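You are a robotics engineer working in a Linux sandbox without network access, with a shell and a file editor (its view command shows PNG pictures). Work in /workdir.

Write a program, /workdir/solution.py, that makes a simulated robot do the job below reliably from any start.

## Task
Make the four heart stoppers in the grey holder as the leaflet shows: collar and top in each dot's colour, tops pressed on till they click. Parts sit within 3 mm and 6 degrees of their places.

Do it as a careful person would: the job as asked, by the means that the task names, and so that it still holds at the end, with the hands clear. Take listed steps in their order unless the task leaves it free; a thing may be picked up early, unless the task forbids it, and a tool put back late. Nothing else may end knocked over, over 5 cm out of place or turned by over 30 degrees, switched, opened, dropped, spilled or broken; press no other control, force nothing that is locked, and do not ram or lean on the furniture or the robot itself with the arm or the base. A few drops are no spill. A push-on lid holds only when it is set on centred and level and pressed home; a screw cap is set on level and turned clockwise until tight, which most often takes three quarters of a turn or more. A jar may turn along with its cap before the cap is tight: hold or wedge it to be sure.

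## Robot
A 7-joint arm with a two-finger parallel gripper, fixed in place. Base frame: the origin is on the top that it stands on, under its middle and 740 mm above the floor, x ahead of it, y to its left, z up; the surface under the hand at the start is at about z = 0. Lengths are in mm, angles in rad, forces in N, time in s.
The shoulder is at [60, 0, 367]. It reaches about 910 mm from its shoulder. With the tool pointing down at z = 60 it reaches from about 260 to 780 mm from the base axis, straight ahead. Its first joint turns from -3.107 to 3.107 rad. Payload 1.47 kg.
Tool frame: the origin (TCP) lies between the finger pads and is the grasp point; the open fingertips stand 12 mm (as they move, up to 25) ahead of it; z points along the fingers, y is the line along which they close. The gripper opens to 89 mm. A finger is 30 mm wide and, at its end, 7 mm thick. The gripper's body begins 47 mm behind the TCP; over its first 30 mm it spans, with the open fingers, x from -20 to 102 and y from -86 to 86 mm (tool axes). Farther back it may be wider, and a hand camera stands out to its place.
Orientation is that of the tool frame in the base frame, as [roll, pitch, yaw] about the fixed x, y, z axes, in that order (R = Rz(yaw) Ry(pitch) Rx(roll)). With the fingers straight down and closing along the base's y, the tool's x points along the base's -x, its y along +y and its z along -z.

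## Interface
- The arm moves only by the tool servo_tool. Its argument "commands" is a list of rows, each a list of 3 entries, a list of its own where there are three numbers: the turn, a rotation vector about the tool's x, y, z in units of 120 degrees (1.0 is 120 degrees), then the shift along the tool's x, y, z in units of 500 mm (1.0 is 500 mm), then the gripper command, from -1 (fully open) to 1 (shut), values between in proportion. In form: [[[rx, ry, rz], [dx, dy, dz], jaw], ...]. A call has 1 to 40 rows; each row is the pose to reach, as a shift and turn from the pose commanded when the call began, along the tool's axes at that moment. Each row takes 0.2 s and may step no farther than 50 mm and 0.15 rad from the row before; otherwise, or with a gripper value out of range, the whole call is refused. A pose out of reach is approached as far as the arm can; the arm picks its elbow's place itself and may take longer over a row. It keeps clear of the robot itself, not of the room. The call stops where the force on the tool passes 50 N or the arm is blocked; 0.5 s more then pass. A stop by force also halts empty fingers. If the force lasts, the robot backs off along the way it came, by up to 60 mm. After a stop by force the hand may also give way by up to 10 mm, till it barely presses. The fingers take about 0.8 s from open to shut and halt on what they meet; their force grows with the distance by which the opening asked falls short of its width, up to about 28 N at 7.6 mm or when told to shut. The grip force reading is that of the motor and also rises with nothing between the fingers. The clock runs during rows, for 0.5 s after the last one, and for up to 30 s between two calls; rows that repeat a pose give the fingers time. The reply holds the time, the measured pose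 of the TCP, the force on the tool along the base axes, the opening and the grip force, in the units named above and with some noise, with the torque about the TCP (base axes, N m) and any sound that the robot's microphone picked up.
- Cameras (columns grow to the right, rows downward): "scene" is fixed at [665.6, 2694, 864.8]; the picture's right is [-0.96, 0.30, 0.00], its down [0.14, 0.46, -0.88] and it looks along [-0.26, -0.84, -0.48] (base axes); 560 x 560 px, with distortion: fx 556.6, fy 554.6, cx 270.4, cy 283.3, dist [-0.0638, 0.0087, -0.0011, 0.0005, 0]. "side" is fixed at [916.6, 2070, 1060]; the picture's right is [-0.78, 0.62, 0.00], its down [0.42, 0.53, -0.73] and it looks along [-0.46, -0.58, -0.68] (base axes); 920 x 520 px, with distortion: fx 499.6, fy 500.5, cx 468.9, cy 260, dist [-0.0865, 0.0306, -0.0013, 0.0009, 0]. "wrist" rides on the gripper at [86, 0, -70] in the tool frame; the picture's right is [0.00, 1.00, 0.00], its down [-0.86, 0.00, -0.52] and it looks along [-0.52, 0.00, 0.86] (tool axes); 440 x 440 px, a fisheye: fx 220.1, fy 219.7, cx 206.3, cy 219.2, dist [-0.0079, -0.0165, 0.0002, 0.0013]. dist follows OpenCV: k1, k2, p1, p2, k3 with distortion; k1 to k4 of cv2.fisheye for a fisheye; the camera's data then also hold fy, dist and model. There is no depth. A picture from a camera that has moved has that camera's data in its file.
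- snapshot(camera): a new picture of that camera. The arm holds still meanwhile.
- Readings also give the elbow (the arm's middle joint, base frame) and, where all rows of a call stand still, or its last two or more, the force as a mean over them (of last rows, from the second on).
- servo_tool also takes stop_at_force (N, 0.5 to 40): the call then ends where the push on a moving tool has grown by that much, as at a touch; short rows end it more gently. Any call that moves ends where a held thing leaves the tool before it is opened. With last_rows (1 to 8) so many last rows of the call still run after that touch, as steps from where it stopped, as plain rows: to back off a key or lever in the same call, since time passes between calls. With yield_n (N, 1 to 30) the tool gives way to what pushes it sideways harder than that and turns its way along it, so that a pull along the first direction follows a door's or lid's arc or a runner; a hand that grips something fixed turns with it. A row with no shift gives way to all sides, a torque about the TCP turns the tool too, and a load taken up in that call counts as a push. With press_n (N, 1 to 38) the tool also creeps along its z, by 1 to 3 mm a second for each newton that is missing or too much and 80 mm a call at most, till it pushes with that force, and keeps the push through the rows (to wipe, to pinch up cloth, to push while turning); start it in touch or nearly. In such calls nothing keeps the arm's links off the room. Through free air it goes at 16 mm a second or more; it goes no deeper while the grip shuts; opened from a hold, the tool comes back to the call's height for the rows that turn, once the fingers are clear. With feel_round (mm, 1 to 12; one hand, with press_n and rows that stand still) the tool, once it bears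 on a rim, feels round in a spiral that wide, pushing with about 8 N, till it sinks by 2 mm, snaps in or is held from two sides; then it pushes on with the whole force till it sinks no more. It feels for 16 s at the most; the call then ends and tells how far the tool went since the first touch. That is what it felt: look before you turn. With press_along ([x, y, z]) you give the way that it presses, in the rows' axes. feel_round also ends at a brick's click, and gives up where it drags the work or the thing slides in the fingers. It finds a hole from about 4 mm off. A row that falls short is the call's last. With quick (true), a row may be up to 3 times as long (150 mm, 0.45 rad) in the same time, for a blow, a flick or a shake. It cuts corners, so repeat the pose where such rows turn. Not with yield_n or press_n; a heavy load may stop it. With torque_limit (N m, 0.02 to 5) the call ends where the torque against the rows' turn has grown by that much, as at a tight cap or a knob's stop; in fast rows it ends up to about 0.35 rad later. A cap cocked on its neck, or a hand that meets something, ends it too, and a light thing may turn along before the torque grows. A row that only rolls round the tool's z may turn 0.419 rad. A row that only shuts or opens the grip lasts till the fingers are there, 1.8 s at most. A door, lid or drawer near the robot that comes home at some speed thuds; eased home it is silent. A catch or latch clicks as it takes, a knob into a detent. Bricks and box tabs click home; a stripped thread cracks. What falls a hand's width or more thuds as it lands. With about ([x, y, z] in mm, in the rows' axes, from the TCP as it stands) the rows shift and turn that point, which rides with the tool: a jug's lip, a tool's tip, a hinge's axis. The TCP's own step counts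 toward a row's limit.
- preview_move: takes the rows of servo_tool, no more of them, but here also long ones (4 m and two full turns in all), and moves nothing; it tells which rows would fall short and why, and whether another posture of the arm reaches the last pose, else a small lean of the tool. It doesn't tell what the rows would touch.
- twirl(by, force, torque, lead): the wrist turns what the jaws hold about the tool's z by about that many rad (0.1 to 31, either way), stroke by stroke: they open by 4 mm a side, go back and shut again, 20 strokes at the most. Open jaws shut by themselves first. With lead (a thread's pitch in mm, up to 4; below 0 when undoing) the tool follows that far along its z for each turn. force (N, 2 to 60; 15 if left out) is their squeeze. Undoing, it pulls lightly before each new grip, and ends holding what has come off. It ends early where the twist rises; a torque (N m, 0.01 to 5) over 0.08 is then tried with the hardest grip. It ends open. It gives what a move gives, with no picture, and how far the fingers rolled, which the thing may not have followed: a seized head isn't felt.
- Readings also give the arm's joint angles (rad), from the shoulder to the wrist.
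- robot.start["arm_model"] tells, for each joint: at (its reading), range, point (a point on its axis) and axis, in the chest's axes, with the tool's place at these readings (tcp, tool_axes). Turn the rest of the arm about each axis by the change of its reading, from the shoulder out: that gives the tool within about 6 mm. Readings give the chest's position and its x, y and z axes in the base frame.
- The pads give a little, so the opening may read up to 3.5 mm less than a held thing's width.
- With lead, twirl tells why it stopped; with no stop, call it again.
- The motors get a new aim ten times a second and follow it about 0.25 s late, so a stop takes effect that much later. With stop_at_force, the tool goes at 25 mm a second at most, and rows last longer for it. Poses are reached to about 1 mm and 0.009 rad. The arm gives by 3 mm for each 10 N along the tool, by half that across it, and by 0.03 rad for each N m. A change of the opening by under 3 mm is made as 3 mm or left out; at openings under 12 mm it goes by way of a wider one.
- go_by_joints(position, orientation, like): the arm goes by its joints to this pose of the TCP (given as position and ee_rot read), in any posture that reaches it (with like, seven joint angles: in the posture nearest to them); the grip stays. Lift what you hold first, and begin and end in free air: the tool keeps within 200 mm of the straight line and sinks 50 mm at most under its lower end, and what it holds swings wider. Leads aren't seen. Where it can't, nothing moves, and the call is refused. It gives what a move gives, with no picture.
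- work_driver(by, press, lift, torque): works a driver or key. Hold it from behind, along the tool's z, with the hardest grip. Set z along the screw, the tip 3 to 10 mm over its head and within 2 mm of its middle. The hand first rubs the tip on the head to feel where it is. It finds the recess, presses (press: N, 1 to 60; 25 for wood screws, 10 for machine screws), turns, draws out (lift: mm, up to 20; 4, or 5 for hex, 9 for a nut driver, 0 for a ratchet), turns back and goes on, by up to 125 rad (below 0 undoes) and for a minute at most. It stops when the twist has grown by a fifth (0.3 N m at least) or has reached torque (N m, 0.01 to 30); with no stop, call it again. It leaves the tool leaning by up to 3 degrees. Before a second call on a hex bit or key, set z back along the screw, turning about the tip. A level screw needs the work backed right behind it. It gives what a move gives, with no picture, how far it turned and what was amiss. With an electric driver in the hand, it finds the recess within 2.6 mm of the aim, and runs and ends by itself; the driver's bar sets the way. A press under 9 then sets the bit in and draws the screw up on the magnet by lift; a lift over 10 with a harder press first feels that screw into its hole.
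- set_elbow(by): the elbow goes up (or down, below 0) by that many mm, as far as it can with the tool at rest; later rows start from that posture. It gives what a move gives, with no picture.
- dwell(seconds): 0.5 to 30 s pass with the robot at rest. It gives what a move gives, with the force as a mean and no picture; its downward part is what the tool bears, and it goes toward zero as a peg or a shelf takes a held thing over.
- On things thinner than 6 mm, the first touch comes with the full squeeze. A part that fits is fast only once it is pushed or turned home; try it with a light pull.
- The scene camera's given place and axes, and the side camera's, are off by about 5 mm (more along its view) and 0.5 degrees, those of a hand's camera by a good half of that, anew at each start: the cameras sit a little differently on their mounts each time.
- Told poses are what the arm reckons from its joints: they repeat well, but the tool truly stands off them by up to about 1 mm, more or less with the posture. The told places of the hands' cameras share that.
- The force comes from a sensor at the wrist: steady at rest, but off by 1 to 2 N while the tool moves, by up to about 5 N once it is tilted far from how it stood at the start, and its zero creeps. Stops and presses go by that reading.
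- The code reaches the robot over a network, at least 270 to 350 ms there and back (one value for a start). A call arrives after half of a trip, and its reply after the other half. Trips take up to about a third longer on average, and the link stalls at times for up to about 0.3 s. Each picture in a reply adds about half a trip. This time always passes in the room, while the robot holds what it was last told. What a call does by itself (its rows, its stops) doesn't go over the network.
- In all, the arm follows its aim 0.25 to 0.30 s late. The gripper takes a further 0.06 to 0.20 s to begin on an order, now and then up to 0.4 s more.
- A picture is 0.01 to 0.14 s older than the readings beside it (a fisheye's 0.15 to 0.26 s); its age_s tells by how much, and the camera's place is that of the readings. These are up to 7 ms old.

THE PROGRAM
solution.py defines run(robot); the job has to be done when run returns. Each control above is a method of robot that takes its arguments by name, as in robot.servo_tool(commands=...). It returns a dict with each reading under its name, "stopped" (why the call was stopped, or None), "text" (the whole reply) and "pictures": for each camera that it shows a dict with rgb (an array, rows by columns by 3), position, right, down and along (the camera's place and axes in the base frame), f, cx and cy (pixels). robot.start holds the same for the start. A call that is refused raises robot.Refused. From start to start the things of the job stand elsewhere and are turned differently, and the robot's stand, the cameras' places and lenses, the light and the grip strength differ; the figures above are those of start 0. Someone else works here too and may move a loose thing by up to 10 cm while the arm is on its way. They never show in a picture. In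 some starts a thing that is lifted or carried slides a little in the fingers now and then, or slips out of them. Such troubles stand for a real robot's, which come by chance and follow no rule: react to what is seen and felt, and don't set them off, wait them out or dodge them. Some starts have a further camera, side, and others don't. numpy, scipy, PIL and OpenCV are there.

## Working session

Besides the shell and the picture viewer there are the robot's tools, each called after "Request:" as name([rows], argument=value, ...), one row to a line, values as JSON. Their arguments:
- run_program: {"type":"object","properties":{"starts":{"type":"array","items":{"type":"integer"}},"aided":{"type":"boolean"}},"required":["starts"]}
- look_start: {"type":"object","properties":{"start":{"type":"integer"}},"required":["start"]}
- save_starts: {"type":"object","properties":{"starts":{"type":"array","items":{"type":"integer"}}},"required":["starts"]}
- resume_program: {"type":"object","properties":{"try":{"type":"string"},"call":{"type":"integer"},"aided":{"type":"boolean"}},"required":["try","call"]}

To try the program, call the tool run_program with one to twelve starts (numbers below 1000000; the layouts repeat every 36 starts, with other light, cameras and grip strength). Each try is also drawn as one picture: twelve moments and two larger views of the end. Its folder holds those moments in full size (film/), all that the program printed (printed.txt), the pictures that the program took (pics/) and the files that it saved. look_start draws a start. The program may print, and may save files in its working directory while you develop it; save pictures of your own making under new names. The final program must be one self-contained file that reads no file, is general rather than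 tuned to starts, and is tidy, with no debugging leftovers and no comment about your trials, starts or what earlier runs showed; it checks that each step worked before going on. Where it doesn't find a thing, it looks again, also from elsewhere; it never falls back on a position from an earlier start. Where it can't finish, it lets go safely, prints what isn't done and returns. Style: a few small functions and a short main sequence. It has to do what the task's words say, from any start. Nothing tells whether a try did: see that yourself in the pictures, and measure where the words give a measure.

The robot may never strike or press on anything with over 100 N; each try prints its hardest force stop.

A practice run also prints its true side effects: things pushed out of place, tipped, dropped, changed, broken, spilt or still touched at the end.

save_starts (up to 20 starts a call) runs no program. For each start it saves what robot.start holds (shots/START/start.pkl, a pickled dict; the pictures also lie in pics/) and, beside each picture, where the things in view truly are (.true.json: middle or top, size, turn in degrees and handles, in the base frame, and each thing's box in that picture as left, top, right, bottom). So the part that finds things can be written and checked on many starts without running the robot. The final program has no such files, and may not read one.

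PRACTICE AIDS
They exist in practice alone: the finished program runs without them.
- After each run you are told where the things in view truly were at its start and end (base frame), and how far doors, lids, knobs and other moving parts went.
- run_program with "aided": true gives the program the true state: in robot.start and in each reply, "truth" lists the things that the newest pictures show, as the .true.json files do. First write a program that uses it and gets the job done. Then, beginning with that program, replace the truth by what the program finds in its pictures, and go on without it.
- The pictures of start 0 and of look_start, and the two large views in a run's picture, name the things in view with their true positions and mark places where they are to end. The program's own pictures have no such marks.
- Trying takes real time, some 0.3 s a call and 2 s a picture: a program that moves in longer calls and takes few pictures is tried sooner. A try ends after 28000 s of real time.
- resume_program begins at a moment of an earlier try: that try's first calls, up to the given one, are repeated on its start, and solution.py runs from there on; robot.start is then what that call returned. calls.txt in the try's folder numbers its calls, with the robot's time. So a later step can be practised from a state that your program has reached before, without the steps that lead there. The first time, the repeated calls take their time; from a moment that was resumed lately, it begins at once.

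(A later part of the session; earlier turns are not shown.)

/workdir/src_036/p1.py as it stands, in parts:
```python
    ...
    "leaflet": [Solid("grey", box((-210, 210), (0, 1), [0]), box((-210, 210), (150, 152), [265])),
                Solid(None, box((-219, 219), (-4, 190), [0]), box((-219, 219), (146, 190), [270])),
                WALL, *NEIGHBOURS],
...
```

```bash
cd /workdir && cat src/p7.py src/p8.py
```

```text
# ---------------------------------------------------------------- keeping track of the table

FINDERS = {"holder": find_holder, "leaflet": find_leaflet, "block": find_wood, "board": find_wood,
           "collar": find_collars, "top": find_tops, "stopper": find_stoppers}
LOOKOUTS = np.array([turn(Z, way) @ turn(Y, tilt) @ turn(Z, spin) @ DOWN @ shift(-height / np.cos(np.radians(tilt)) * Z)
                     for way in range(0, 360, 45) for tilt in (0, 20, 40)
                     for height in (140, 200) for spin in range(0, 360, 60)])
BESIDE_STAND = (abs(TABLE - 42 * Y) > (150, 185, 0)).any(2)


def ring(radius, height, bearings, side):
    """Tool poses on a ring round the shoulder, the camera looking along it."""
    return shift(SHOULDER) @ turn(Z, np.array(bearings)) @ shift([radius, 0, height]) @ turn(Z, 90 * side) @ DOWN


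def distinct(things):
    """The things without those that stand at the place of an earlier one."""
    return [thing for count, thing in enumerate(things)
            if all(norm(thing.middle - other.middle) > 30 for other in things[:count])]


class Scene:
    """Where the things are, and the pictures taken since the last of them was moved."""

    def __init__(self, arm):
        self.arm, self.views, self.things = arm, [], [Thing("stand", None, np.eye(4))]
        self.holder, self.colours, self.spots, self.inland = None, None, None, None
        self.missed, self.pressed, self.stale = [], set(), True
        self.rounds = itertools.cycle([(600, 1), (580, -1), (640, 1), (500, -1), (520, 1), (660, -1)])

    def loose(self, kind):
        return [thing for thing in self.things if thing.kind == kind and thing.slot is None]

    def seated(self, kind):
        return {thing.slot: thing for thing in self.things if thing.kind == kind and thing.slot is not None}

    @property
    def due(self):
        """The kind of part whose turn it is in the leaflet's order, or None when all are in."""
        return next((kind for kind in SEAT_HEIGHT if len(self.seated(kind)) < 4), None)

    def others(self, part):
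        return [thing for thing in self.things if thing is not part]

    def look(self):
        self.views.append(self.arm.look())
        return self.views[-1]

    def rate_lookouts(self, poses):
        costs, joints = postures(self.arm, poses, poses, self.things)
        return np.where(clearance(moved_balls(poses, self.arm.balls()), self.things) > 20, costs, np.inf), joints

    def tour(self, poses):
        """Looks from each of the poses that can be reached."""
        for pose in poses:
            costs, joints = self.rate_lookouts(pose[None])
            if np.isfinite(costs[0]):
                with suppress(NoWay):
                    self.arm.travel(pose, joints[0], self.things)
                    self.look()

    def inspect(self, point, along=0 * Z):
        """Looks at a point from nearby, from two new sides; if a line is given, by preference along that."""
        poses = shift(point) @ LOOKOUTS
        eyes, enough = where(poses @ shift(CAMERA)) - point, len(self.views) + 2
        distances, rays = norm(eyes, axis=1), point + eyes[:, None] * np.linspace(0.3, 1, 15)[:, None]
        poor = distances / 40 - 6 * abs(eyes @ along) / distances + 10 * (clearance(as_balls(rays), self.things) < 10)
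        for _ in range(8):
            costs = self.rate_lookouts(poses)[0] + poor
            for view in self.views:
                costs += 5 * np.exp(-(norm(point + eyes - where(view.pose), axis=1) / 110) ** 2)
            self.tour(poses[[costs.argmin()]])
            if len(self.views) == enough:
                return

    def candidates(self, kind, colour, region, support):
        """What may be things of a kind in a region of the table map, on the table itself or on a support."""
        size = SHAPES[support.kind][0].high if support else 0 * Z
        if support:
            region = region & (abs(moved(inv(support.pose), TABLE)) <= size).all(2)
        found = FINDERS[kind](Thing(kind, colour, shift(size * Z)), self.views, self.others(support), region)
        leaflets = self.loose("leaflet") if kind in SEAT_HEIGHT else []
        return [thing for thing in found if clearance(thing.balls, leaflets) > -10]

    def trust(self, thing):
        """How sure it is that a thing is there; if it seems so, less for each time that one like it was missed."""
        misses = sum(str(other) == str(thing) and norm(other.middle - thing.middle) < 30 for other in self.missed)
        return thing.sureness - 0.08 * misses * (thing.sureness > SURE[thing.kind])

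    def search(self, kind, colour=None, count=1, looks=0, near=None):
        """Up to so many things of a kind that the pictures show for sure, with a few closer looks at doubtful ones."""
        region = BESIDE_STAND & (norm(TABLE - SHOULDER, axis=2) < 920)
        if near is not None:
            region &= norm((TABLE - near)[..., :2], axis=2) < 40
        elif self.holder:
            region &= norm(TABLE - self.holder.middle, axis=2) < (460 if kind == "leaflet" else 600)
        supports = self.loose("holder") + self.loose("block") + self.loose("board") if kind in SEAT_HEIGHT else []
        for left in range(looks, -1, -1):
            found = distinct(self.candidates(kind, colour, region, None))
            look_first = found and left == looks > 0
            if sum(self.trust(thing) > BEYOND_DOUBT[kind] for thing in found) < count and not look_first:
                found += [thing for support in supports for thing in self.candidates(kind, colour, region, support)]
            found = distinct(sorted(found, key=self.trust, reverse=True))
            doubtful = [thing for thing in found[:count] if self.trust(thing) < BEYOND_DOUBT[kind]]
            if not (left and doubtful):
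                break
            for thing in doubtful:
                self.inspect(thing.middle)
        return [thing for thing in found if thing.sureness > SURE[kind]][:count]

    def set_holder(self, holder):
        """Takes a new pose of the holder, and moves the parts in it along."""
        for part in self.things:
            if part.slot is not None:
                part.pose = holder.pose @ inv(self.holder.pose) @ part.pose
        self.things, self.holder = self.others(self.holder) + [holder], holder

    def overview(self):
        """Looks round from high up, one way and if need be the other, till the holder and the leaflet are known."""
        here = bearing(where(self.arm.pose) - SHOULDER)
        side, self.views = -np.sign(here) or 1, []
        for way in (side, -side):
            poses = ring(360, 330, [here, *way * np.arange(-112.5, 113, 25)], way)
            if self.holder and way == side:
                poses = poses[norm(where(poses) - self.holder.middle, axis=1) < 600]
            self.tour(poses)
            here, leaflets = bearing(where(self.arm.pose) - SHOULDER), self.loose("leaflet")
            self.things = [thing for thing in self.things if thing.kind == "stand" or thing.slot is not None]
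            holders = self.search("holder")
            for holder in holders:
                self.set_holder(holder)
            self.things += self.search("leaflet") or leaflets
            if holders and self.loose("leaflet"):
                return
        raise Setback("the holder and the leaflet are not both in sight")

    def check_seats(self):
        """Looks at the holder from four sides, and notes which parts sit in it."""
        sides = turn(Z, bearing(self.holder.middle - SHOULDER) + np.array([45, 135, 225, 315]))
        self.tour(shift(self.holder.middle + 150 * Z) @ sides @ DOWN @ shift(-30 * X))
        if not self.colours:
            calibrate(self.views, self.holder)
            self.colours = dot_colours(telling(self.views, self.holder, 4), self.holder)
        self.set_holder(self.refit(self.holder, telling(self.views, self.holder, 4), 2))
        for slot, colour in enumerate(self.colours):
            stack = [part for part in self.things if part.slot == slot]
            if stack and not self.sits(stack[-1], 0.85):
                self.things.remove(stack.pop())
                self.pressed.discard(slot)
            for kind in list(SEAT_HEIGHT)[len(stack):][:1]:
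                part = Thing(kind, None if kind == "stopper" else colour, self.holder.pose @ seat(kind, slot), slot)
                self.things += [part] * self.sits(part, 1)

    def sits(self, part, strictness):
        """Whether the pictures show a part at its seat."""
        span = (1.5, 1.5, 2, 0, 0, 4 if part.kind == "top" else 0)
        found = fit(part, telling(self.views, part, 4), self.others(part), span)
        return bool(found.sureness > strictness * SURE[part.kind] and norm(found.middle - part.middle) < 6)

    def survey(self):
        """Finds everything anew; it looks harder for the kind whose turn it is."""
        self.overview()
        self.check_seats()
        radius, side = next(self.rounds)
        self.tour(ring(radius, 250, bearing(self.holder.middle - SHOULDER) + np.arange(-60, 61, 20), side))
        for leaflet in self.loose("leaflet"):
            leaflet.pose = self.refit(leaflet, telling(self.views, leaflet, 8), 15).pose
        for kind in ("block", "board"):
            self.things += self.search(kind)
        for kind, colour in itertools.product(("collar", "top"), COLOURS):
            if self.colours.index(colour) not in self.seated(kind):
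                self.things += self.search(kind, colour, looks=2)
        if len(self.seated("stopper")) < 4:
            self.things += self.search("stopper", count=4 - len(self.seated("stopper")), looks=3)
        self.map_table()
        self.stale = False

    def map_table(self):
        """Notes coloured clutter that is none of the known things, and bare spots with their way to the edge."""
        apart = np.all([norm((TABLE - thing.middle)[..., :2], axis=2) > 110 for thing in self.things], 0)
        coloured = overhead(self.views, self.things, "any", 25)
        table = blur(overhead(self.views, self.things, "table", 0), 1.5) > 0.6
        clutter = blobs(coloured, 30, apart & (blur(coloured, 2) > 0.3), 8)
        self.things += [Thing("clutter", None, shift(place)) for place in clutter]
        handy = ndimage.minimum_filter(table, 27) & (abs(norm(TABLE - SHOULDER, axis=2) - 455) < 165)
        inland = 4 * ndimage.distance_transform_edt(ndimage.binary_closing(table, np.ones((3, 3)), 27))
        self.spots, self.inland = (picture[::8, ::8][handy[::8, ::8]] for picture in (TABLE, inland))

    def free_spots(self, part):
        """A few roomy places on the table, near the holder and the part and far from the edge, with their costs."""
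        balls = moved_balls(shift(self.spots), np.array([[0, 0, 5, 0], [0, 0, 200, 50]]))
        shunned = self.loose("stand") + self.missed[-1:] * self.stale
        room = np.minimum(clearance(balls, self.others(part), 100), clearance(balls, shunned, 200) - 100)
        costs = norm(self.spots - self.holder.middle, axis=1) + norm(self.spots - part.middle, axis=1) / 3 - 8 * room
        risks, chosen = np.maximum(220 - self.inland, 0) / 40, []
        for index in np.argsort(costs + 200 * risks):
            if room[index] > 50 and len(chosen) < 8 and all(norm(self.spots[chosen] - self.spots[index], axis=1) > 70):
                chosen.append(index)
        return self.spots[chosen], risks[chosen]

    def refit(self, thing, views, shifts):
        """The thing as the views show it near where it is thought to be."""
        turns = {"holder": 1.5, "leaflet": 2, "top": 8}.get(thing.kind, 0 if thing.upright else 8)
        held = [self.arm.load] if self.arm.load else []
        return fit(thing, views, self.others(thing) + held, (shifts, shifts, 0, 0, 0, turns))

    def miss(self, thing, how="is no longer where it was"):
        self.missed.append(replace(thing))
        return Setback(f"the {thing} {how}")

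    def confirm(self, thing, shifts):
        """The thing as the newest picture shows it; it has to be there, unless the hand hides its place."""
        found = self.refit(thing, self.views[-1:], shifts)
        if found.shown < 50:
            return thing
        if found.sureness < 0.7 * SURE[thing.kind]:
            raise self.miss(thing)
        return found

    def check_around(self, point):
        """Makes sure that nothing that the newest picture shows well near a point has been moved."""
        view = self.views[-1]
        for thing in self.things:
            near = thing.kind in SURE and thing.slot is None and norm(thing.middle - point) < 220
            shown = norm(view.pixels(thing.middle[None]) - view.centre) < 0.8 * view.focal[0]
            doubted = any(norm(thing.middle - other.middle) < 8 for other in self.missed)
            if near and shown and not doubted:
                found = self.refit(thing, [view], 3)
                if found.shown > 100 and found.sureness < 0.4 * SURE[thing.kind]:
                    raise self.miss(thing)


# ---------------------------------------------------------------- the steps of the job

ENGAGED = {"stopper": 34, "collar": 24, "top": 12}
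PECKS = [radius * turn(Z, angle)[:3, 0]
         for radius, step in ((0, 360), (1.7, 60), (0, 360), (3.3, 30)) for angle in range(0, 360, step)]


def lying_rests(scene, part, spot):
    """Poses in which a lying part can be laid down again, and how hard it then is to grip it for standing it up."""
    if part.kind == "top":
        height, tilt, roll, slope = 10, 93 * np.sign(part.pose[2, 1]), 0, -0.5
    else:
        height, tilt, roll, slope = 14, 77, 90 - bearing(part.pose[2, :2]), -0.75
    rest = shift(height * Z) @ turn(X, tilt) @ turn(Z, roll) @ shift(-MIDDLE[part.kind] * Z)
    poses = shift(spot) @ SPINS[::3] @ rest
    holds, widths, costs, _ = grips(part)
    handy = (2 * abs(holds[:, 2, 2] - slope) - holds[:, 2, 0] + costs).argmin()
    costs, _ = rate(scene.arm, poses @ holds[handy], widths[handy] + 18, scene.others(part), way_back)
    return poses, np.minimum(costs, 8)


def goals_for(scene, part, slots):
    """Where a part may go next: poses, their costs, and the slot of each or None for a rest on the table."""
    spins, rises = FLIPS if part.kind == "top" else SPINS, (2, 12) if part.kind == "stopper" else (0,)
    goals = [(shift(rise * Z) @ scene.holder.pose @ seat(part.kind, slot) @ spin, rise / 8, slot)
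             for slot in slots for spin in spins for rise in rises if part.upright or part.kind != "top"]
    detour = 7 if goals else 0
    for spot, risk in zip(*scene.free_spots(part)):
        goals += [(shift(spot) @ spin, detour + risk + 4 * (part.kind == "stopper"), None) for spin in SPINS[::2]]
        if not part.upright and part.kind != "collar":
            goals += [(pose, detour + risk + 6 + cost, None) for pose, cost in zip(*lying_rests(scene, part, spot))]
    if not goals:
        raise Setback(f"there is no room for the {part}")
    poses, costs, slots = zip(*goals)
    return np.array(poses), np.array(costs), slots


def study(scene, top):
    """Looks closely at a top's faces, to be sure that it is one and how it stands or lies."""
    scene.inspect(top.middle, top.pose[:3, 1] * norm(top.pose[:2, 1]))
    scene.things.remove(top)
    found = scene.search("top", top.colour, looks=1, near=top.middle)
    if not found:
        raise scene.miss(top)
    span = (3, 3, 0, 0, 0, 6) if found[0].upright else (3, 3, 3, 6, 6, 6)
    top.pose = fit(found[0], telling(scene.views, found[0], 5), scene.things, span).pose
    scene.things.append(top)


def sight(scene, part):
    """Finds a part again in a new picture, and checks what stands round it."""
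    scene.look()
    part.pose = scene.confirm(part, 5).pose
    if part.kind == "top" or not part.upright:
        part.pose = scene.refit(part, scene.views[-4:], 5).pose
    scene.check_around(part.middle)


def pick(scene, part, grip):
    arm = scene.arm
    arm.jaws(grip.opening)
    arm.travel(way_back(part.pose @ grip.hold, HOVER), grip.joints, scene.things)
    sight(scene, part)
    arm.move(way_back(part.pose @ grip.hold, 50), touch=5)
    if not arm.stopped:
        sight(scene, part)
        arm.move(way_back(part.pose @ grip.hold, 15), part.pose @ grip.hold, step=3, touch=5)
    goal = part.pose @ grip.hold
    if norm(where(arm.pose) - where(goal)) < 3:
        arm.jaws(0)
        if abs(arm.gap - grip.width) < 4:
            part.pose = shift(arm.pose[:3, 1] * (arm.pose[:3, 1] @ (where(arm.pose) - where(goal)))) @ part.pose
            arm.load, arm.grip, scene.views = part, replace(grip, hold=inv(part.pose) @ arm.pose), []
            scene.things.remove(part)
        else:
            arm.jaws(grip.opening)
    arm.move(*[way_back(goal, rise) for rise in (15, HOVER) if way_back(goal, rise)[2, 3] > arm.pose[2, 3]], step=10)
    if not arm.load:
        arm.failures.append(grip.joints)
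        raise scene.miss(part, "could not be gripped")


def see_slide(scene):
    """Finds out from a new picture how far the part has slid down in the fingers, unless the camera looks that way."""
    arm, part, view = scene.arm, scene.arm.load, scene.look()
    ray = where(view.pose) - part.middle
    found = fit(replace(part, pose=straight_up(part.pose, -3)), [view], [], (0, 0, 8, 0, 0, 0))
    if ray[2] < 0.92 * norm(ray) and found.sureness > SURE[part.kind]:
        part.pose, arm.grip.hold = found.pose, inv(found.pose) @ arm.pose


def release(scene):
    """Opens the fingers and rises from the part."""
    arm = scene.arm
    scene.things += [arm.load] if arm.load else []
    arm.load, scene.views = None, []
    arm.jaws(arm.gap + 12)
    arm.move(straight_up(arm.aim, 20), straight_up(arm.aim, HOVER), step=10)


def let_go(scene):
    """Lowers whatever is in the hand till it touches, and leaves it there."""
    scene.arm.move(straight_up(scene.arm.aim, -scene.arm.aim[2, 3]), step=3, touch=3)
    release(scene)


def height_over(arm, goal):
    return arm.load.pose[2, 3] - goal[2, 3]


def set_down(scene, goal):
    """Lowers the part to a rest on the table and leaves it there."""
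    arm, part = scene.arm, scene.arm.load
    scene.look()
    scene.check_around(where(goal))
    arm.move(straight_up(goal @ arm.grip.hold, 20), touch=4)
    arm.move(straight_up(goal @ arm.grip.hold, -8), step=1.2, touch=3)
    if height_over(arm, goal) > 19:
        arm.move(straight_up(goal @ arm.grip.hold, HOVER))
        scene.things.append(Thing("clutter", None, shift(where(goal))))
        raise Setback(f"something is in the way of the {part}")
    release(scene)
    part.pose = shift((where(part.pose) - where(goal)) * [1, 1, 0]) @ goal
    sight(scene, part)


def thread(scene, goal):
    """Lowers the part into its hole or over its stud, trying round the place while it lands on the rim."""
    arm, depth, landings = scene.arm, ENGAGED[scene.arm.load.kind], []
    for offset in PECKS:
        tool = shift(offset) @ goal @ arm.grip.hold
        arm.move(straight_up(tool, max([depth + 8, *np.add(landings, 4)])), step=8, touch=4)
        arm.move(straight_up(tool, -3 * (arm.load.kind != "stopper")), step=1.2, touch=4)
        landings.append(height_over(arm, goal))
        if landings[-1] < 0.6 * max(depth, *landings):
            return
        arm.move(straight_up(arm.aim, 5))
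    arm.move(straight_up(arm.aim, 60))
    raise Setback(f"the {arm.load} does not go on")


def put_in(scene, goal, slot):
    """Puts the part in the hand at its seat; a top is pressed on as hard as the fingers can hold it."""
    arm, part = scene.arm, scene.arm.load
    place = inv(scene.holder.pose) @ goal
    for rise in (HOVER, ENGAGED[part.kind] + 34):
        if rise < HOVER:
            arm.move(straight_up(goal @ arm.grip.hold, rise), touch=5)
        see_slide(scene)
        scene.set_holder(scene.confirm(scene.holder, 3))
        goal = scene.holder.pose @ place
    thread(scene, goal)
    if part.kind == "top":
        landed, clicks = arm.aim, arm.clicks
        arm.move(straight_up(landed, -17), step=1, touch=23)
        arm.move(straight_up(landed, -2))
        if arm.clicks > clicks:
            scene.pressed.add(slot)
    release(scene)
    part.pose = scene.holder.pose @ seat(part.kind, slot)
    scene.look()
    scene.confirm(part, 2)
    part.slot = slot


def press(scene, top):
    """Presses a top that sits on its stud from above, with the fingers shut, till it clicks or is all the way down."""
    arm = scene.arm
    poses = shift((49 + fingertip(0)) * Z) @ top.pose @ FLIPS @ DOWN
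    costs, joints = rate(arm, poses, 0, scene.loose("leaflet"), straight_up)
    home, clicks = poses[costs.argmin()], arm.clicks
    arm.jaws(0)
    arm.travel(straight_up(home, HOVER), joints[costs.argmin()], scene.things)
    scene.look()
    scene.confirm(scene.holder, 3)
    arm.move(straight_up(home, 10), touch=5)
    arm.move(straight_up(home, -28), step=1.3, touch=30)
    down = abs(arm.pose[2, 3] - home[2, 3]) < 3
    arm.move(straight_up(home, 10), straight_up(home, HOVER))
    if arm.clicks == clicks and not down:
        raise Setback(f"the {top} does not click")
    scene.pressed.add(top.slot)


def carry(scene, slots):
    """Takes the part in the hand to one of the slots, or else to a rest on the table."""
    arm, part = scene.arm, scene.arm.load
    goals, costs, slots = goals_for(scene, replace(part, pose=arm.grip.taken), slots)
    cost, best, joints = choose_goal(arm, arm.grip.hold, arm.grip.width, goals, costs, scene.things)
    if not np.isfinite(cost):
        arm.failures.append(arm.grip.joints)
        let_go(scene)
        raise Setback(f"the {part} can be put nowhere as it is held")
    arm.travel(straight_up(goals[best] @ arm.grip.hold, HOVER), joints, scene.things)
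    if slots[best] is None:
        set_down(scene, goals[best])
    else:
        put_in(scene, goals[best], slots[best])


def slots_for(scene, part):
    """The slots that a part may go to now."""
    if part.kind != scene.due:
        return []
    if part.kind == "stopper":
        return [slot for slot in range(4) if slot not in scene.seated("stopper")]
    return [scene.colours.index(part.colour)]


def advance(scene):
    """Takes one part a move further; tops are stood up, the highest first, before the collars that they may lie on."""
    lying = sorted((top for top in scene.loose("top") if not top.upright), key=lambda top: -top.middle[2])
    ready = [part for part in scene.loose(scene.due) if part not in lying]
    for part in ready + lying if scene.due == "stopper" else lying + ready:
        if part.kind == "top":
            study(scene, part)
        slots = slots_for(scene, part)
        grip = choose_grip(scene.arm, part, *goals_for(scene, part, slots)[:2], scene.things)
        if grip:
            pick(scene, part, grip)
            return carry(scene, slots)
    scene.missed += [replace(part) for part in ready + lying]
    raise Setback("none of the parts needed next can be found and gripped")


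def clear_hand(scene):
    """Gets the hand empty, shut and well above the table."""
    arm = scene.arm
    if arm.load:
        carry(scene, [])
    arm.move(straight_up(arm.aim, max(140 - arm.aim[2, 3], 0)))
    arm.jaws(0)
    if arm.gap > 2:
        let_go(scene)
        arm.jaws(0)


def work(scene):
    """Does the next thing that is to be done; says whether the job is finished."""
    if scene.stale:
        clear_hand(scene)
        scene.survey()
    unpressed = [top for slot, top in scene.seated("top").items() if slot not in scene.pressed]
    if unpressed:
        press(scene, unpressed[0])
    elif scene.due:
        advance(scene)
    else:
        scene.check_seats()
        scene.stale = bool(scene.due)
        return len(scene.pressed) == 4
    return False


def leave(scene):
    """Puts down what is in the hand, and draws the arm up and back."""
    arm = scene.arm
    try:
        clear_hand(scene)
        joints = np.where([1, 0, 0, 0, 0, 0, 1], arm.joints, RAISED)
        arm.travel(arm.model.forward(joints[None])[0][0], joints, scene.things)
    except Setback as setback:
        print("While leaving:", setback)
    if arm.load:
        let_go(scene)


def run(robot):
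    scene, setbacks = Scene(Arm(robot)), 0
    for _ in range(80):
        try:
            if setbacks > 10 or work(scene):
                break
            setbacks = 0
        except Setback as setback:
            print("Setback:", setback)
            setbacks, scene.stale = setbacks + 1, True
    leave(scene)
    undone = [f"{kind} at hole {slot + 1}" for kind in SEAT_HEIGHT for slot in range(4)
              if slot not in (scene.pressed if kind == "top" else scene.seated(kind))]
    print("Not done: " + ", ".join(undone) if undone else "All four heart stoppers are made.")
```

```bash
cd /workdir && export OMP_NUM_THREADS=1 OPENBLAS_NUM_THREADS=1; sed -i 's/box((-219, 219), (-4, 190), \[0\]), box((-219, 219), (146, 190)/box((-216, 216), (-4, 190), [0]), box((-216, 216), (146, 190)/' src/p1.py; grep -n "216" src/p1.py; cat world.py | head -40; timeout 500 python mock.py -v 31
```

```text
127:                Solid(None, box((-216, 216), (-4, 190), [0]), box((-216, 216), (146, 190), [270])),
# dev: truth -> Things
import numpy as np
KIND={'steel stopper':'stopper','stopper holder':'holder','drilled block':'block','peg board':'board','stopper leaflet':'leaflet'}
def things_from(ts,G):
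    Thing,shift,turn,X,Y,Z=[G[k] for k in 'Thing shift turn X Y Z'.split()]
    out=[]
    for t in ts:
        n=t['name']; kind=KIND.get(n) or ('collar' if 'collar' in n else 'top' if 'heart' in n else None)
        if not kind: continue
        col=n.split()[0] if kind in('collar','top') else None
        P=shift(t['centre'])@turn(Z,t['yaw'])
        if kind=='leaflet': P=P@shift([0,-96,0]); P[2,3]=0
        elif kind in('holder','block','board'): P[2,3]=0
        else: P=P@turn(X,t['tilt'])@shift([0,0,-{'stopper':36,'collar':6,'top':24.5}[kind]])
        out.append(Thing(kind,col,P))
    return out
layout 31
   pick stopper [217. 444.  41.] cost 1.8 w26/44 tilt 0
   pick stopper [370. 268.  41.] cost 2.0 w26/44 tilt 10
   pick stopper [198. 294.  41.] cost 2.4 w26/44 tilt 10
   pick stopper [672. 234.  41.] cost 2.4 w26/44 tilt 10
   pick purple top [841. 237.  26.] cost 13.3 w48/66 tilt 47
   pick purple top [660.  128.   10.2] cost 4.2 w48/66 tilt 33
   pick red top [559. 381.  10.] cost 7.3 w48/66 tilt 13
   pick yellow top [756. 431.  10.] cost 16.2 w54/72 tilt 39
   route yellow top [[720, 390, 124], [611, 357, 189], [248, 436, 170], [182, 455, 124]] 0.3
   pick yellow top [180.  448.   10.2] cost 4.3 w48/66 tilt 33
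   pick teal top [627. 313.  10.] cost 8.2 w48/66 tilt 3
   pick teal top [628.  224.   10.2] cost 4.2 w48/66 tilt 33
   route teal top [[628, 282, 124], [610, 304, 172], [482, 299, 148], [485, 310, 133]] 0.2
   pick red collar [471. 250.   6.] cost 2.0 w30/48 tilt 10
   pick yellow collar [542. 287.   6.] cost 1.4 w30/48 tilt 0
   pick teal collar [308. 590.   6.] cost 7.3 w30/48 tilt 20
   pick purple collar [442. 429.   6.] cost 1.0 w30/48 tilt 0
   pick purple top [660.  128.   24.5] cost 0.6 w18/36 tilt 0
   pick red top [532.   32.   24.5] cost 1.5 w18/36 tilt 10
   pick yellow top [532.  384.   24.5] cost 1.0 w18/36 tilt 0
   pick teal top [468.  320.   24.5] cost 0.9 w18/36 tilt 0
All four heart stoppers are made.
   picks 19 calls 327 t 61 [[113, -385], [113, -361], [-15, -457], [-342, -41], [-15, -105], [81, -289], [-79, -169]]
```

```bash
cd /workdir && cat build.sh && ./build.sh && awk 'length>120' solution.py | wc -l; wc -l solution.py; grep -n -i -E "truth|pickle|open\(|debug|\.save|imwrite" solution.py; python -m pyflakes solution.py 2>&1 | head; cat src/p2.py src/p4.py
```

```text
#!/bin/bash
# build.sh [dev]
cd /workdir; cat src/p[1-8].py > solution.py; [ "$1" = dev ] && cat dev.py >> solution.py; python -m py_compile solution.py && wc -l solution.py
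1461 solution.py
0
1461 solution.py
python3.13: No module named pyflakes


# ---------------------------------------------------------------- the arm

SHOULDER, CAMERA = np.array([60.0, 0, 0]), np.array([86.0, 0, -70])
HAND = np.vstack([grid([0], (-22, 22), (-102, -128), [42]), grid([0], [0], (-170, -205, -240, -275), [52]),
                  [[0, 0, -62, 16], [84, 0, -72, 25], [55, 0, -95, 30]]])


def fingertip(gap):
    """How far the fingertips stand ahead of the TCP at an opening."""
    return np.sqrt(55 ** 2 - (gap / 2 - 9) ** 2) - 30.1


def finger_balls(gap):
    """Points on the two fingers and balls round their knuckles, in the tool frame."""
    profile = [(0, 0), (7, 0), (13.5, 12), (13.5, 25), (13.5, 37), (0, 12), (0, 25)]
    balls = [(x, out, back, 0) for x in np.linspace(-15, 15, 5) for out, back in profile]
    balls += [(x, out, back, 15) for x in (-5, 5) for out, back in [(12, 50), (26, 62), (30 - gap / 4, 88)]]
    balls = np.array(balls) * [1, 1, -1, 1] + [0, gap / 2, fingertip(gap), 0]
    return np.vstack([balls, balls * [1, -1, 1, 1]])


class Kinematics:
    """Tool poses from joint angles and back, from the arm's own model."""

    def __init__(self, start):
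        model, chest = start["arm_model"], shift(start["chest position"])
        chest[:3, :3] = np.transpose(start["chest axes"])
        self.zero = np.array(model["at"])
        self.low, self.high = (np.array(model["range"]) + [0.1, -0.1]).T
        self.points = moved(chest, np.array(model["point"]))
        self.axes = np.array(model["axis"]) @ chest[:3, :3].T
        self.axes /= norm(self.axes, axis=1, keepdims=True)
        self.twists = np.zeros((7, 4, 4))
        self.twists[:, :3, :3] = np.cross(np.eye(3), self.axes[:, None])
        self.twists[:, :3, 3] = np.cross(self.points, self.axes)
        self.tool = chest @ shift(model["tcp"])
        self.tool[:3, :3] = Rotation.from_matrix(chest[:3, :3] @ np.transpose(model["tool_axes"])).as_matrix()

    def forward(self, joints):
        """The tool's poses, and a point on and the direction of each joint's axis."""
        pose, points, axes = np.eye(4), [], []
        angles = (joints - self.zero).T[..., None, None]
        for angle, twist, point, axis in zip(angles, self.twists, self.points, self.axes):
            pose = pose @ (np.eye(4) + np.sin(angle) * twist + (1 - np.cos(angle)) * (twist @ twist))
            points.append(pose[:, :3, :3] @ point + where(pose))
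            axes.append(pose[:, :3, :3] @ axis)
        return pose @ self.tool, np.stack(points, 1), np.stack(axes, 1)

    def seed(self, goals, roll):
        """Elbow-up postures to start a search from, with the forearm rolled by so much."""
        joints = np.tile([0, 0.4, 0, 2.0, roll, 0.7, 0], (len(goals), 1))
        joints[:, 0] = np.radians(bearing(where(goals @ shift(-240 * Z)) - SHOULDER))
        rest = inv(self.forward(joints)[0]) @ goals
        joints[:, 6] = np.arctan2(rest[:, 1, 0] - rest[:, 0, 1], rest[:, 0, 0] + rest[:, 1, 1])
        return joints

    def inverse(self, goals, joints, steps=25):
        """Joint angles for the goals near the given ones, and whether they reach them."""
        for step in range(steps):
            pose, points, axes = self.forward(joints)
            rest = Rotation.from_matrix(goals[:, :3, :3] @ pose[:, :3, :3].swapaxes(1, 2)).as_rotvec()
            error = np.hstack([(where(goals) - where(pose)) / 250, rest])
            slopes = np.concatenate([np.cross(axes, where(pose)[:, None] - points) / 250, axes], 2)
            pull = -joints * [0, 0, 0.3, 0, 0.02, 0, 0.02] * (step < steps - 8)
            wanted = error - np.einsum("nji,nj->ni", slopes, pull)
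            damped = slopes.swapaxes(1, 2) @ slopes + 1e-3 * np.eye(6)
            change = pull + (slopes @ np.linalg.solve(damped, wanted[..., None]))[..., 0]
            change /= np.maximum(1, 2 * abs(change).max(1, keepdims=True))
            joints = np.clip(joints + change, self.low, self.high)
        return joints, norm(error, axis=1) < 0.005

    def balls(self, joints):
        """Balls round the wrist joint, the forearm, the elbow and the upper arm."""
        _, points, axes = self.forward(joints)
        wrist, elbow = points[:, 5], points[:, 3]
        centres = [wrist + side * axes[:, 5] for side in (-30, 30)]
        centres += [wrist - back * axes[:, 4] for back in (60, 120, 190)]
        return as_balls(np.stack(centres + [elbow, elbow - 80 * axes[:, 2]], 1), 60)


# ---------------------------------------------------------------- pictures

def ramp(value, low, high):
    return np.clip((value - low) / (high - low), 0, 1).astype(np.float32)


def blur(picture, sigma):
    return cv2.GaussianBlur(picture, (0, 0), sigma)


def slopes(picture):
    return [cv2.Sobel(picture, cv2.CV_32F, *order, scale=1 / 8) for order in ((1, 0), (0, 1))]


def sample(picture, pixels):
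    """A picture's values at any number of pixels, 0 outside it."""
    padded = np.resize(pixels.astype(np.float32), (len(pixels) // 1000 + 1, 1000, 2))
    return cv2.remap(picture, padded, None, cv2.INTER_LINEAR).reshape((-1,) + picture.shape[2:])[:len(pixels)]


def looks(logs):
    """How much each pixel has each look, 0 to 1, by its colour against that of the table."""
    red, green, blue = blur(logs, 0.6).transpose(2, 0, 1)
    u, v, light = red - green, green - blue, logs.mean(2)
    plain = (abs(u - 0.07) < 0.13) & (abs(v - 0.2) < 0.2) & (light > 3.8)
    u, v, light = u - np.median(u[plain]), v - np.median(v[plain]), light - np.median(light[plain])

    def wedge(first, last):
        first, last = np.radians([first, last])
        return np.minimum(v * np.cos(first) - u * np.sin(first), u * np.sin(last) - v * np.cos(last))

    maps = {"red": ramp(wedge(-42, 55), 0.06, 0.25), "yellow": ramp(wedge(66, 150), 0.05, 0.2),
            "teal": ramp(wedge(130, 230), 0.1, 0.4), "purple": ramp(wedge(-98, -32), 0.04, 0.22),
            "wood": ramp(wedge(35, 74), 0.02, 0.06) * ramp(u, 0.5, 0.35), "grey": ramp(v + 0.3 * u, 0.15, -0.15),
            "dark": ramp(light, -0.6, -1.6) * ramp(np.hypot(u, v), 0.6, 0.3)}
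    maps["neck"], maps["any"] = maps["wood"], np.maximum.reduce([maps[colour] for colour in COLOURS])
    maps["table"] = ramp(abs(u - 0.3 * v), 0.07, 0.04) * ramp(light, -1.2, -0.9)
    return maps


def edges(logs):
    """The strength of the edge at each pixel, as a vector at twice its angle so that both of its senses agree."""
    across, down = slopes(blur(logs, 0.6))
    double = np.stack([(across ** 2 - down ** 2).mean(2), (2 * across * down).mean(2)], 2)
    strength = norm(double, axis=2, keepdims=True) ** 0.5 + 1e-6
    return double / strength / (strength + 0.05)


class View:
    """A picture of the hand camera, where it was taken from, and which of its pixels show the room."""

    def __init__(self, picture, tool, gap, mount):
        self.told, self.tool, self.gap, self.mount = shift(picture["position"]), tool, gap, mount
        axes = np.transpose([picture["right"], picture["down"], picture["along"]])
        self.told[:3, :3] = Rotation.from_matrix(axes).as_matrix()
        self.focal, self.centre = np.array([picture["f"], picture["fy"]]), np.array([picture["cx"], picture["cy"]])
        self.warp = np.poly1d([*picture["dist"][::-1], 1])
        logs = np.log(picture["rgb"].astype(np.float32) + 6)
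        self.maps, self.edges = looks(logs), edges(logs)
        self.maps["busy"] = norm(self.edges, axis=2)
        self.open = self.beside_hand(logs.shape[:2])

    @property
    def pose(self):
        return self.told @ self.mount

    def project(self, points):
        """Pixels of points that are given in the camera's frame."""
        off = np.hypot(points[..., 0], points[..., 1]) + 1e-6
        angle = np.arctan2(off, points[..., 2])
        return points[..., :2] * (angle * self.warp(angle ** 2) / off)[..., None] * self.focal + self.centre

    def pixels(self, points):
        return self.project(moved(inv(self.pose), points))

    def scale(self, point):
        """About how many pixels a mm takes up at a point."""
        return self.focal[0] / norm(point - where(self.pose))

    def beside_hand(self, size):
        mask = cv2.circle(np.zeros(size, np.uint8), self.centre.astype(int), int(1.08 * self.focal[0]), 1, -1)
        mask[int(self.pixels(where(self.tool @ shift(-32 * Z))[None])[0, 1]):] = 0
        for finger in np.split(finger_balls(self.gap), 2):
            pixels = self.pixels(moved(self.tool, finger[:, :3])).astype(np.int32)
            cv2.fillConvexPoly(mask, cv2.convexHull(pixels[finger[:, 3] == 0]), 0)
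            for pixel in pixels[finger[:, 3] > 0]:
                cv2.circle(mask, pixel, int(self.focal[0] / 6), 0, -1)
        return cv2.erode(mask, np.ones((7, 7), np.uint8))

    def outline(self, solid, poses, creases=False):
        """The strokes of a solid that show at poses in the camera's frame: pose and stroke numbers, ends, senses."""
        eyes = inv(poses)[:, :, 3]
        first, second = eyes @ solid.sides[:, 0].T > 0, eyes @ solid.sides[:, 1].T > 0
        which, stroke = np.nonzero((first != second) | (first & solid.sharp & creases))
        ends = moved(poses, solid.strokes.reshape(-1, 3)).reshape(len(poses), -1, 2, 3)[which, stroke]
        return which, stroke, self.project(ends), first[which, stroke] * 1.0 - second[which, stroke]

    def unhidden(self, things, target=None):
        """The pixels that are free of the hand and of the things, or of those that may stand before a target point."""
        mask = np.ones_like(self.open)
        for thing in things:
            local = inv(self.pose) @ thing.pose
            for solid in SHAPES[thing.kind]:
                if solid.look is None:
                    continue
                if target is not None:
                    spot, eye = moved(inv(thing.pose), np.array([target, where(self.pose)])) @ WAYS.T - solid.reach
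                    if ((spot > 0) & (eye > 0)).any():
                        continue
                ends = self.outline(solid, local[None])[2]
                hub = self.project(moved(local, solid.points).mean(0))
                for stroke in ends[norm(ends - self.centre, axis=2).max(1) < 3 * self.focal[0]]:
                    cv2.fillConvexPoly(mask, np.vstack([stroke, hub]).round().astype(np.int32), 0)
        return (cv2.erode(mask, np.ones((3, 3), np.uint8)) * self.open).astype(np.float32)


# ---------------------------------------------------------------- fitting shapes to pictures

EDGES = {"steel": 2, "neck": 2, "own": 0.8}
TABLE = grid(range(-300, 1000, 4), range(-800, 900, 4), [0]).reshape(325, 425, 3)


def exposed(solid, others, eye):
    """Which strokes of a solid the other solids of the same thing leave in sight of an eye."""
    middles = solid.strokes.mean(1)
    rays = (eye - middles) / norm(eye - middles, axis=1, keepdims=True)
    free = np.ones(len(middles), bool)
    for other in others:
        height, rate = middles @ other.planes[:, :3].T + other.planes[:, 3], rays @ other.planes[:, :3].T + 1e-9
        enter, leave = np.where(rate < 0, -height / rate, -1).max(1), np.where(rate > 0, -height / rate, 1e9).min(1)
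        free &= leave - np.maximum(enter, 0) < 1.5
    return free


class Witness:
    """What one view says of poses of a thing: how many pixels of its outline it bears out, and how many it shows."""

    def __init__(self, view, thing, things, reach):
        self.view, self.scale = view, view.scale(thing.middle)
        self.solids = [solid for solid in SHAPES[thing.kind] if solid.look]
        pixels = view.pixels(moved(thing.pose, np.vstack([solid.points for solid in self.solids])))
        pixels, margin = pixels.clip(0, view.open.shape[::-1]), 8 + reach * self.scale
        self.corner, far = (pixels.min(0) - margin).clip(0).astype(int), (pixels.max(0) + margin).astype(int)
        window = np.s_[self.corner[1]:far[1], self.corner[0]:far[0]]
        self.mask = view.unhidden(things, None if thing.kind == "holder" else thing.middle)[window]
        shades = {name: shade[window] for name, shade in view.maps.items()}
        shades["own"] = shades.get(thing.colour)
        if thing.kind == "top":
            marbled = np.maximum(shades["own"], shades["any"] * ramp(blur(shades["own"], 6 * self.scale), 0.02, 0.15))
            shades["own"] = cv2.morphologyEx(marbled, cv2.MORPH_CLOSE, np.ones((3, 3)))
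        self.sharp = {}
        for look in {solid.look for solid in self.solids}:
            layers = [*slopes(shades.get(look, 0 * self.mask)), view.edges[window] * EDGES.get(look, 0.4)]
            self.sharp[look] = np.dstack(layers) * self.mask[..., None]

    def focus(self, pose, slack):
        """Gets ready for poses near this one that are off by about the slack."""
        sigma, eye = max(0.6, slack * self.scale), where(inv(pose) @ self.view.pose)
        gains = np.repeat([2.5 * np.hypot(sigma, 1), max(1, sigma) ** 0.5], 2).astype(np.float32)
        self.fields = {look: blur(field, sigma) * gains for look, field in self.sharp.items()}
        self.free = [exposed(solid, set(self.solids) - {solid}, eye) for solid in self.solids]

    def __call__(self, poses):
        borne, seen = np.zeros((2, len(poses)))
        for solid, free in zip(self.solids, self.free):
            which, stroke, ends, sense = self.view.outline(solid, poses, solid.look in EDGES)
            middles, (x, y) = (ends[:, 0] + ends[:, 1]) / 2 - self.corner, (ends[:, 1] - ends[:, 0]).T * free[stroke]
            length, field = np.hypot(x, y) + 1e-6, sample(self.fields[solid.look], middles).T
            gain = sense * (y * field[0] - x * field[1]) + ((y * y - x * x) * field[2] - 2 * x * y * field[3]) / length
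            borne += np.bincount(which, gain, len(poses))
            seen += np.bincount(which, length * sample(self.mask, middles), len(poses))
        return np.array([borne, seen])


def evolve(merit, crowd, spread, rounds, size=70, kept=10):
    """Breeds a crowd of parameter vectors toward high merit; gives the best few, the very best first."""
    for step in range(rounds):
        best = crowd[np.argsort(-merit(crowd))[:kept]]
        a, b, c = best[DICE.integers(len(best), size=(3, size))]
        crossed = a + (b - c) * DICE.choice([0, 0.6], (size, 1))
        crowd = np.vstack([best, crossed + DICE.normal(size=a.shape) * spread * 0.7 ** step])
    return best


def varied(thing, changes):
    """The thing's pose changed about its middle: shifts along x, y and z, leans about x and y, and a turn about z."""
    turns = turn(Z, changes[:, 5]) @ turn(changes[:, 3:] * [1, 1, 0])
    return shift(thing.middle + changes[:, :3]) @ turns @ shift(-thing.middle) @ thing.pose


def telling(views, thing, count):
    """The views that show the place of a thing best."""
    near = thing.middle + grid(*[(-1, 0, 1)] * 3) * (SHAPES[thing.kind][0].high[0] + 5)
    worth = np.array([sample(view.open, view.pixels(near)).mean() * view.scale(thing.middle) for view in views])
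    return [views[index] for index in np.argsort(-worth)[:count] if worth[index] > 0]


def fit(guess, views, things, span):
    """The thing where the views bear it out best, within about a span of changes from a guess, and how sure that is."""
    span, size = np.array(span, float), norm(SHAPES[guess.kind][0].high - SHAPES[guess.kind][0].low)
    witnesses = [Witness(view, guess, things, 2 * span[:3].max() + size / 4) for view in views]

    def support(changes):
        poses = varied(guess, changes)
        return sum((witness(inv(witness.view.pose) @ poses) for witness in witnesses), np.zeros((2, len(poses))))

    crowd, slack = np.vstack([np.zeros(6), DICE.uniform(-span, span, (150, 6))]), min(span[:3].max() / 4, size / 16)
    spread = np.minimum(span / 2, np.repeat([slack, np.degrees(4 * slack / size)], 3))
    for scale in (1, 0.4, 0.15):
        for witness in witnesses:
            witness.focus(varied(guess, crowd[:1])[0], slack * scale)
        crowd = evolve(lambda changes: support(changes)[0], crowd, spread * scale, 2 + np.count_nonzero(span))
    borne, seen = support(crowd[:1])[:, 0]
    return replace(guess, pose=varied(guess, crowd[:1])[0], sureness=borne / (seen + 50), shown=seen)


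def overhead(views, things, look, height):
    """A map of the table with the mean of a look over the views, for points at a height that no known thing hides."""
    total, points = np.zeros((TABLE[..., 0].size, 2)), TABLE.reshape(-1, 3) + height * Z
    for view in views:
        mask, far = view.unhidden(things), norm(points - where(view.pose), axis=1)
        near = far < 800
        values = sample(np.dstack([view.maps[look] * mask, mask]), view.pixels(points[near]))
        total[near] += values * (400 / far[near, None]) ** 2
    return (total[:, 0] / (total[:, 1] + 0.15)).reshape(TABLE.shape[:2]).astype(np.float32)


def blobs(picture, radius, allowed, count):
    """The places of the strongest blobs of about a radius in a map of the table."""
    strength = blur(picture, radius / 6) - blur(picture, radius / 2.5)
    peaks = (strength == ndimage.maximum_filter(strength, int(radius / 2) + 1)) & (strength > 0.01) & allowed
    return TABLE[peaks][np.argsort(-strength[peaks])[:count]]
```

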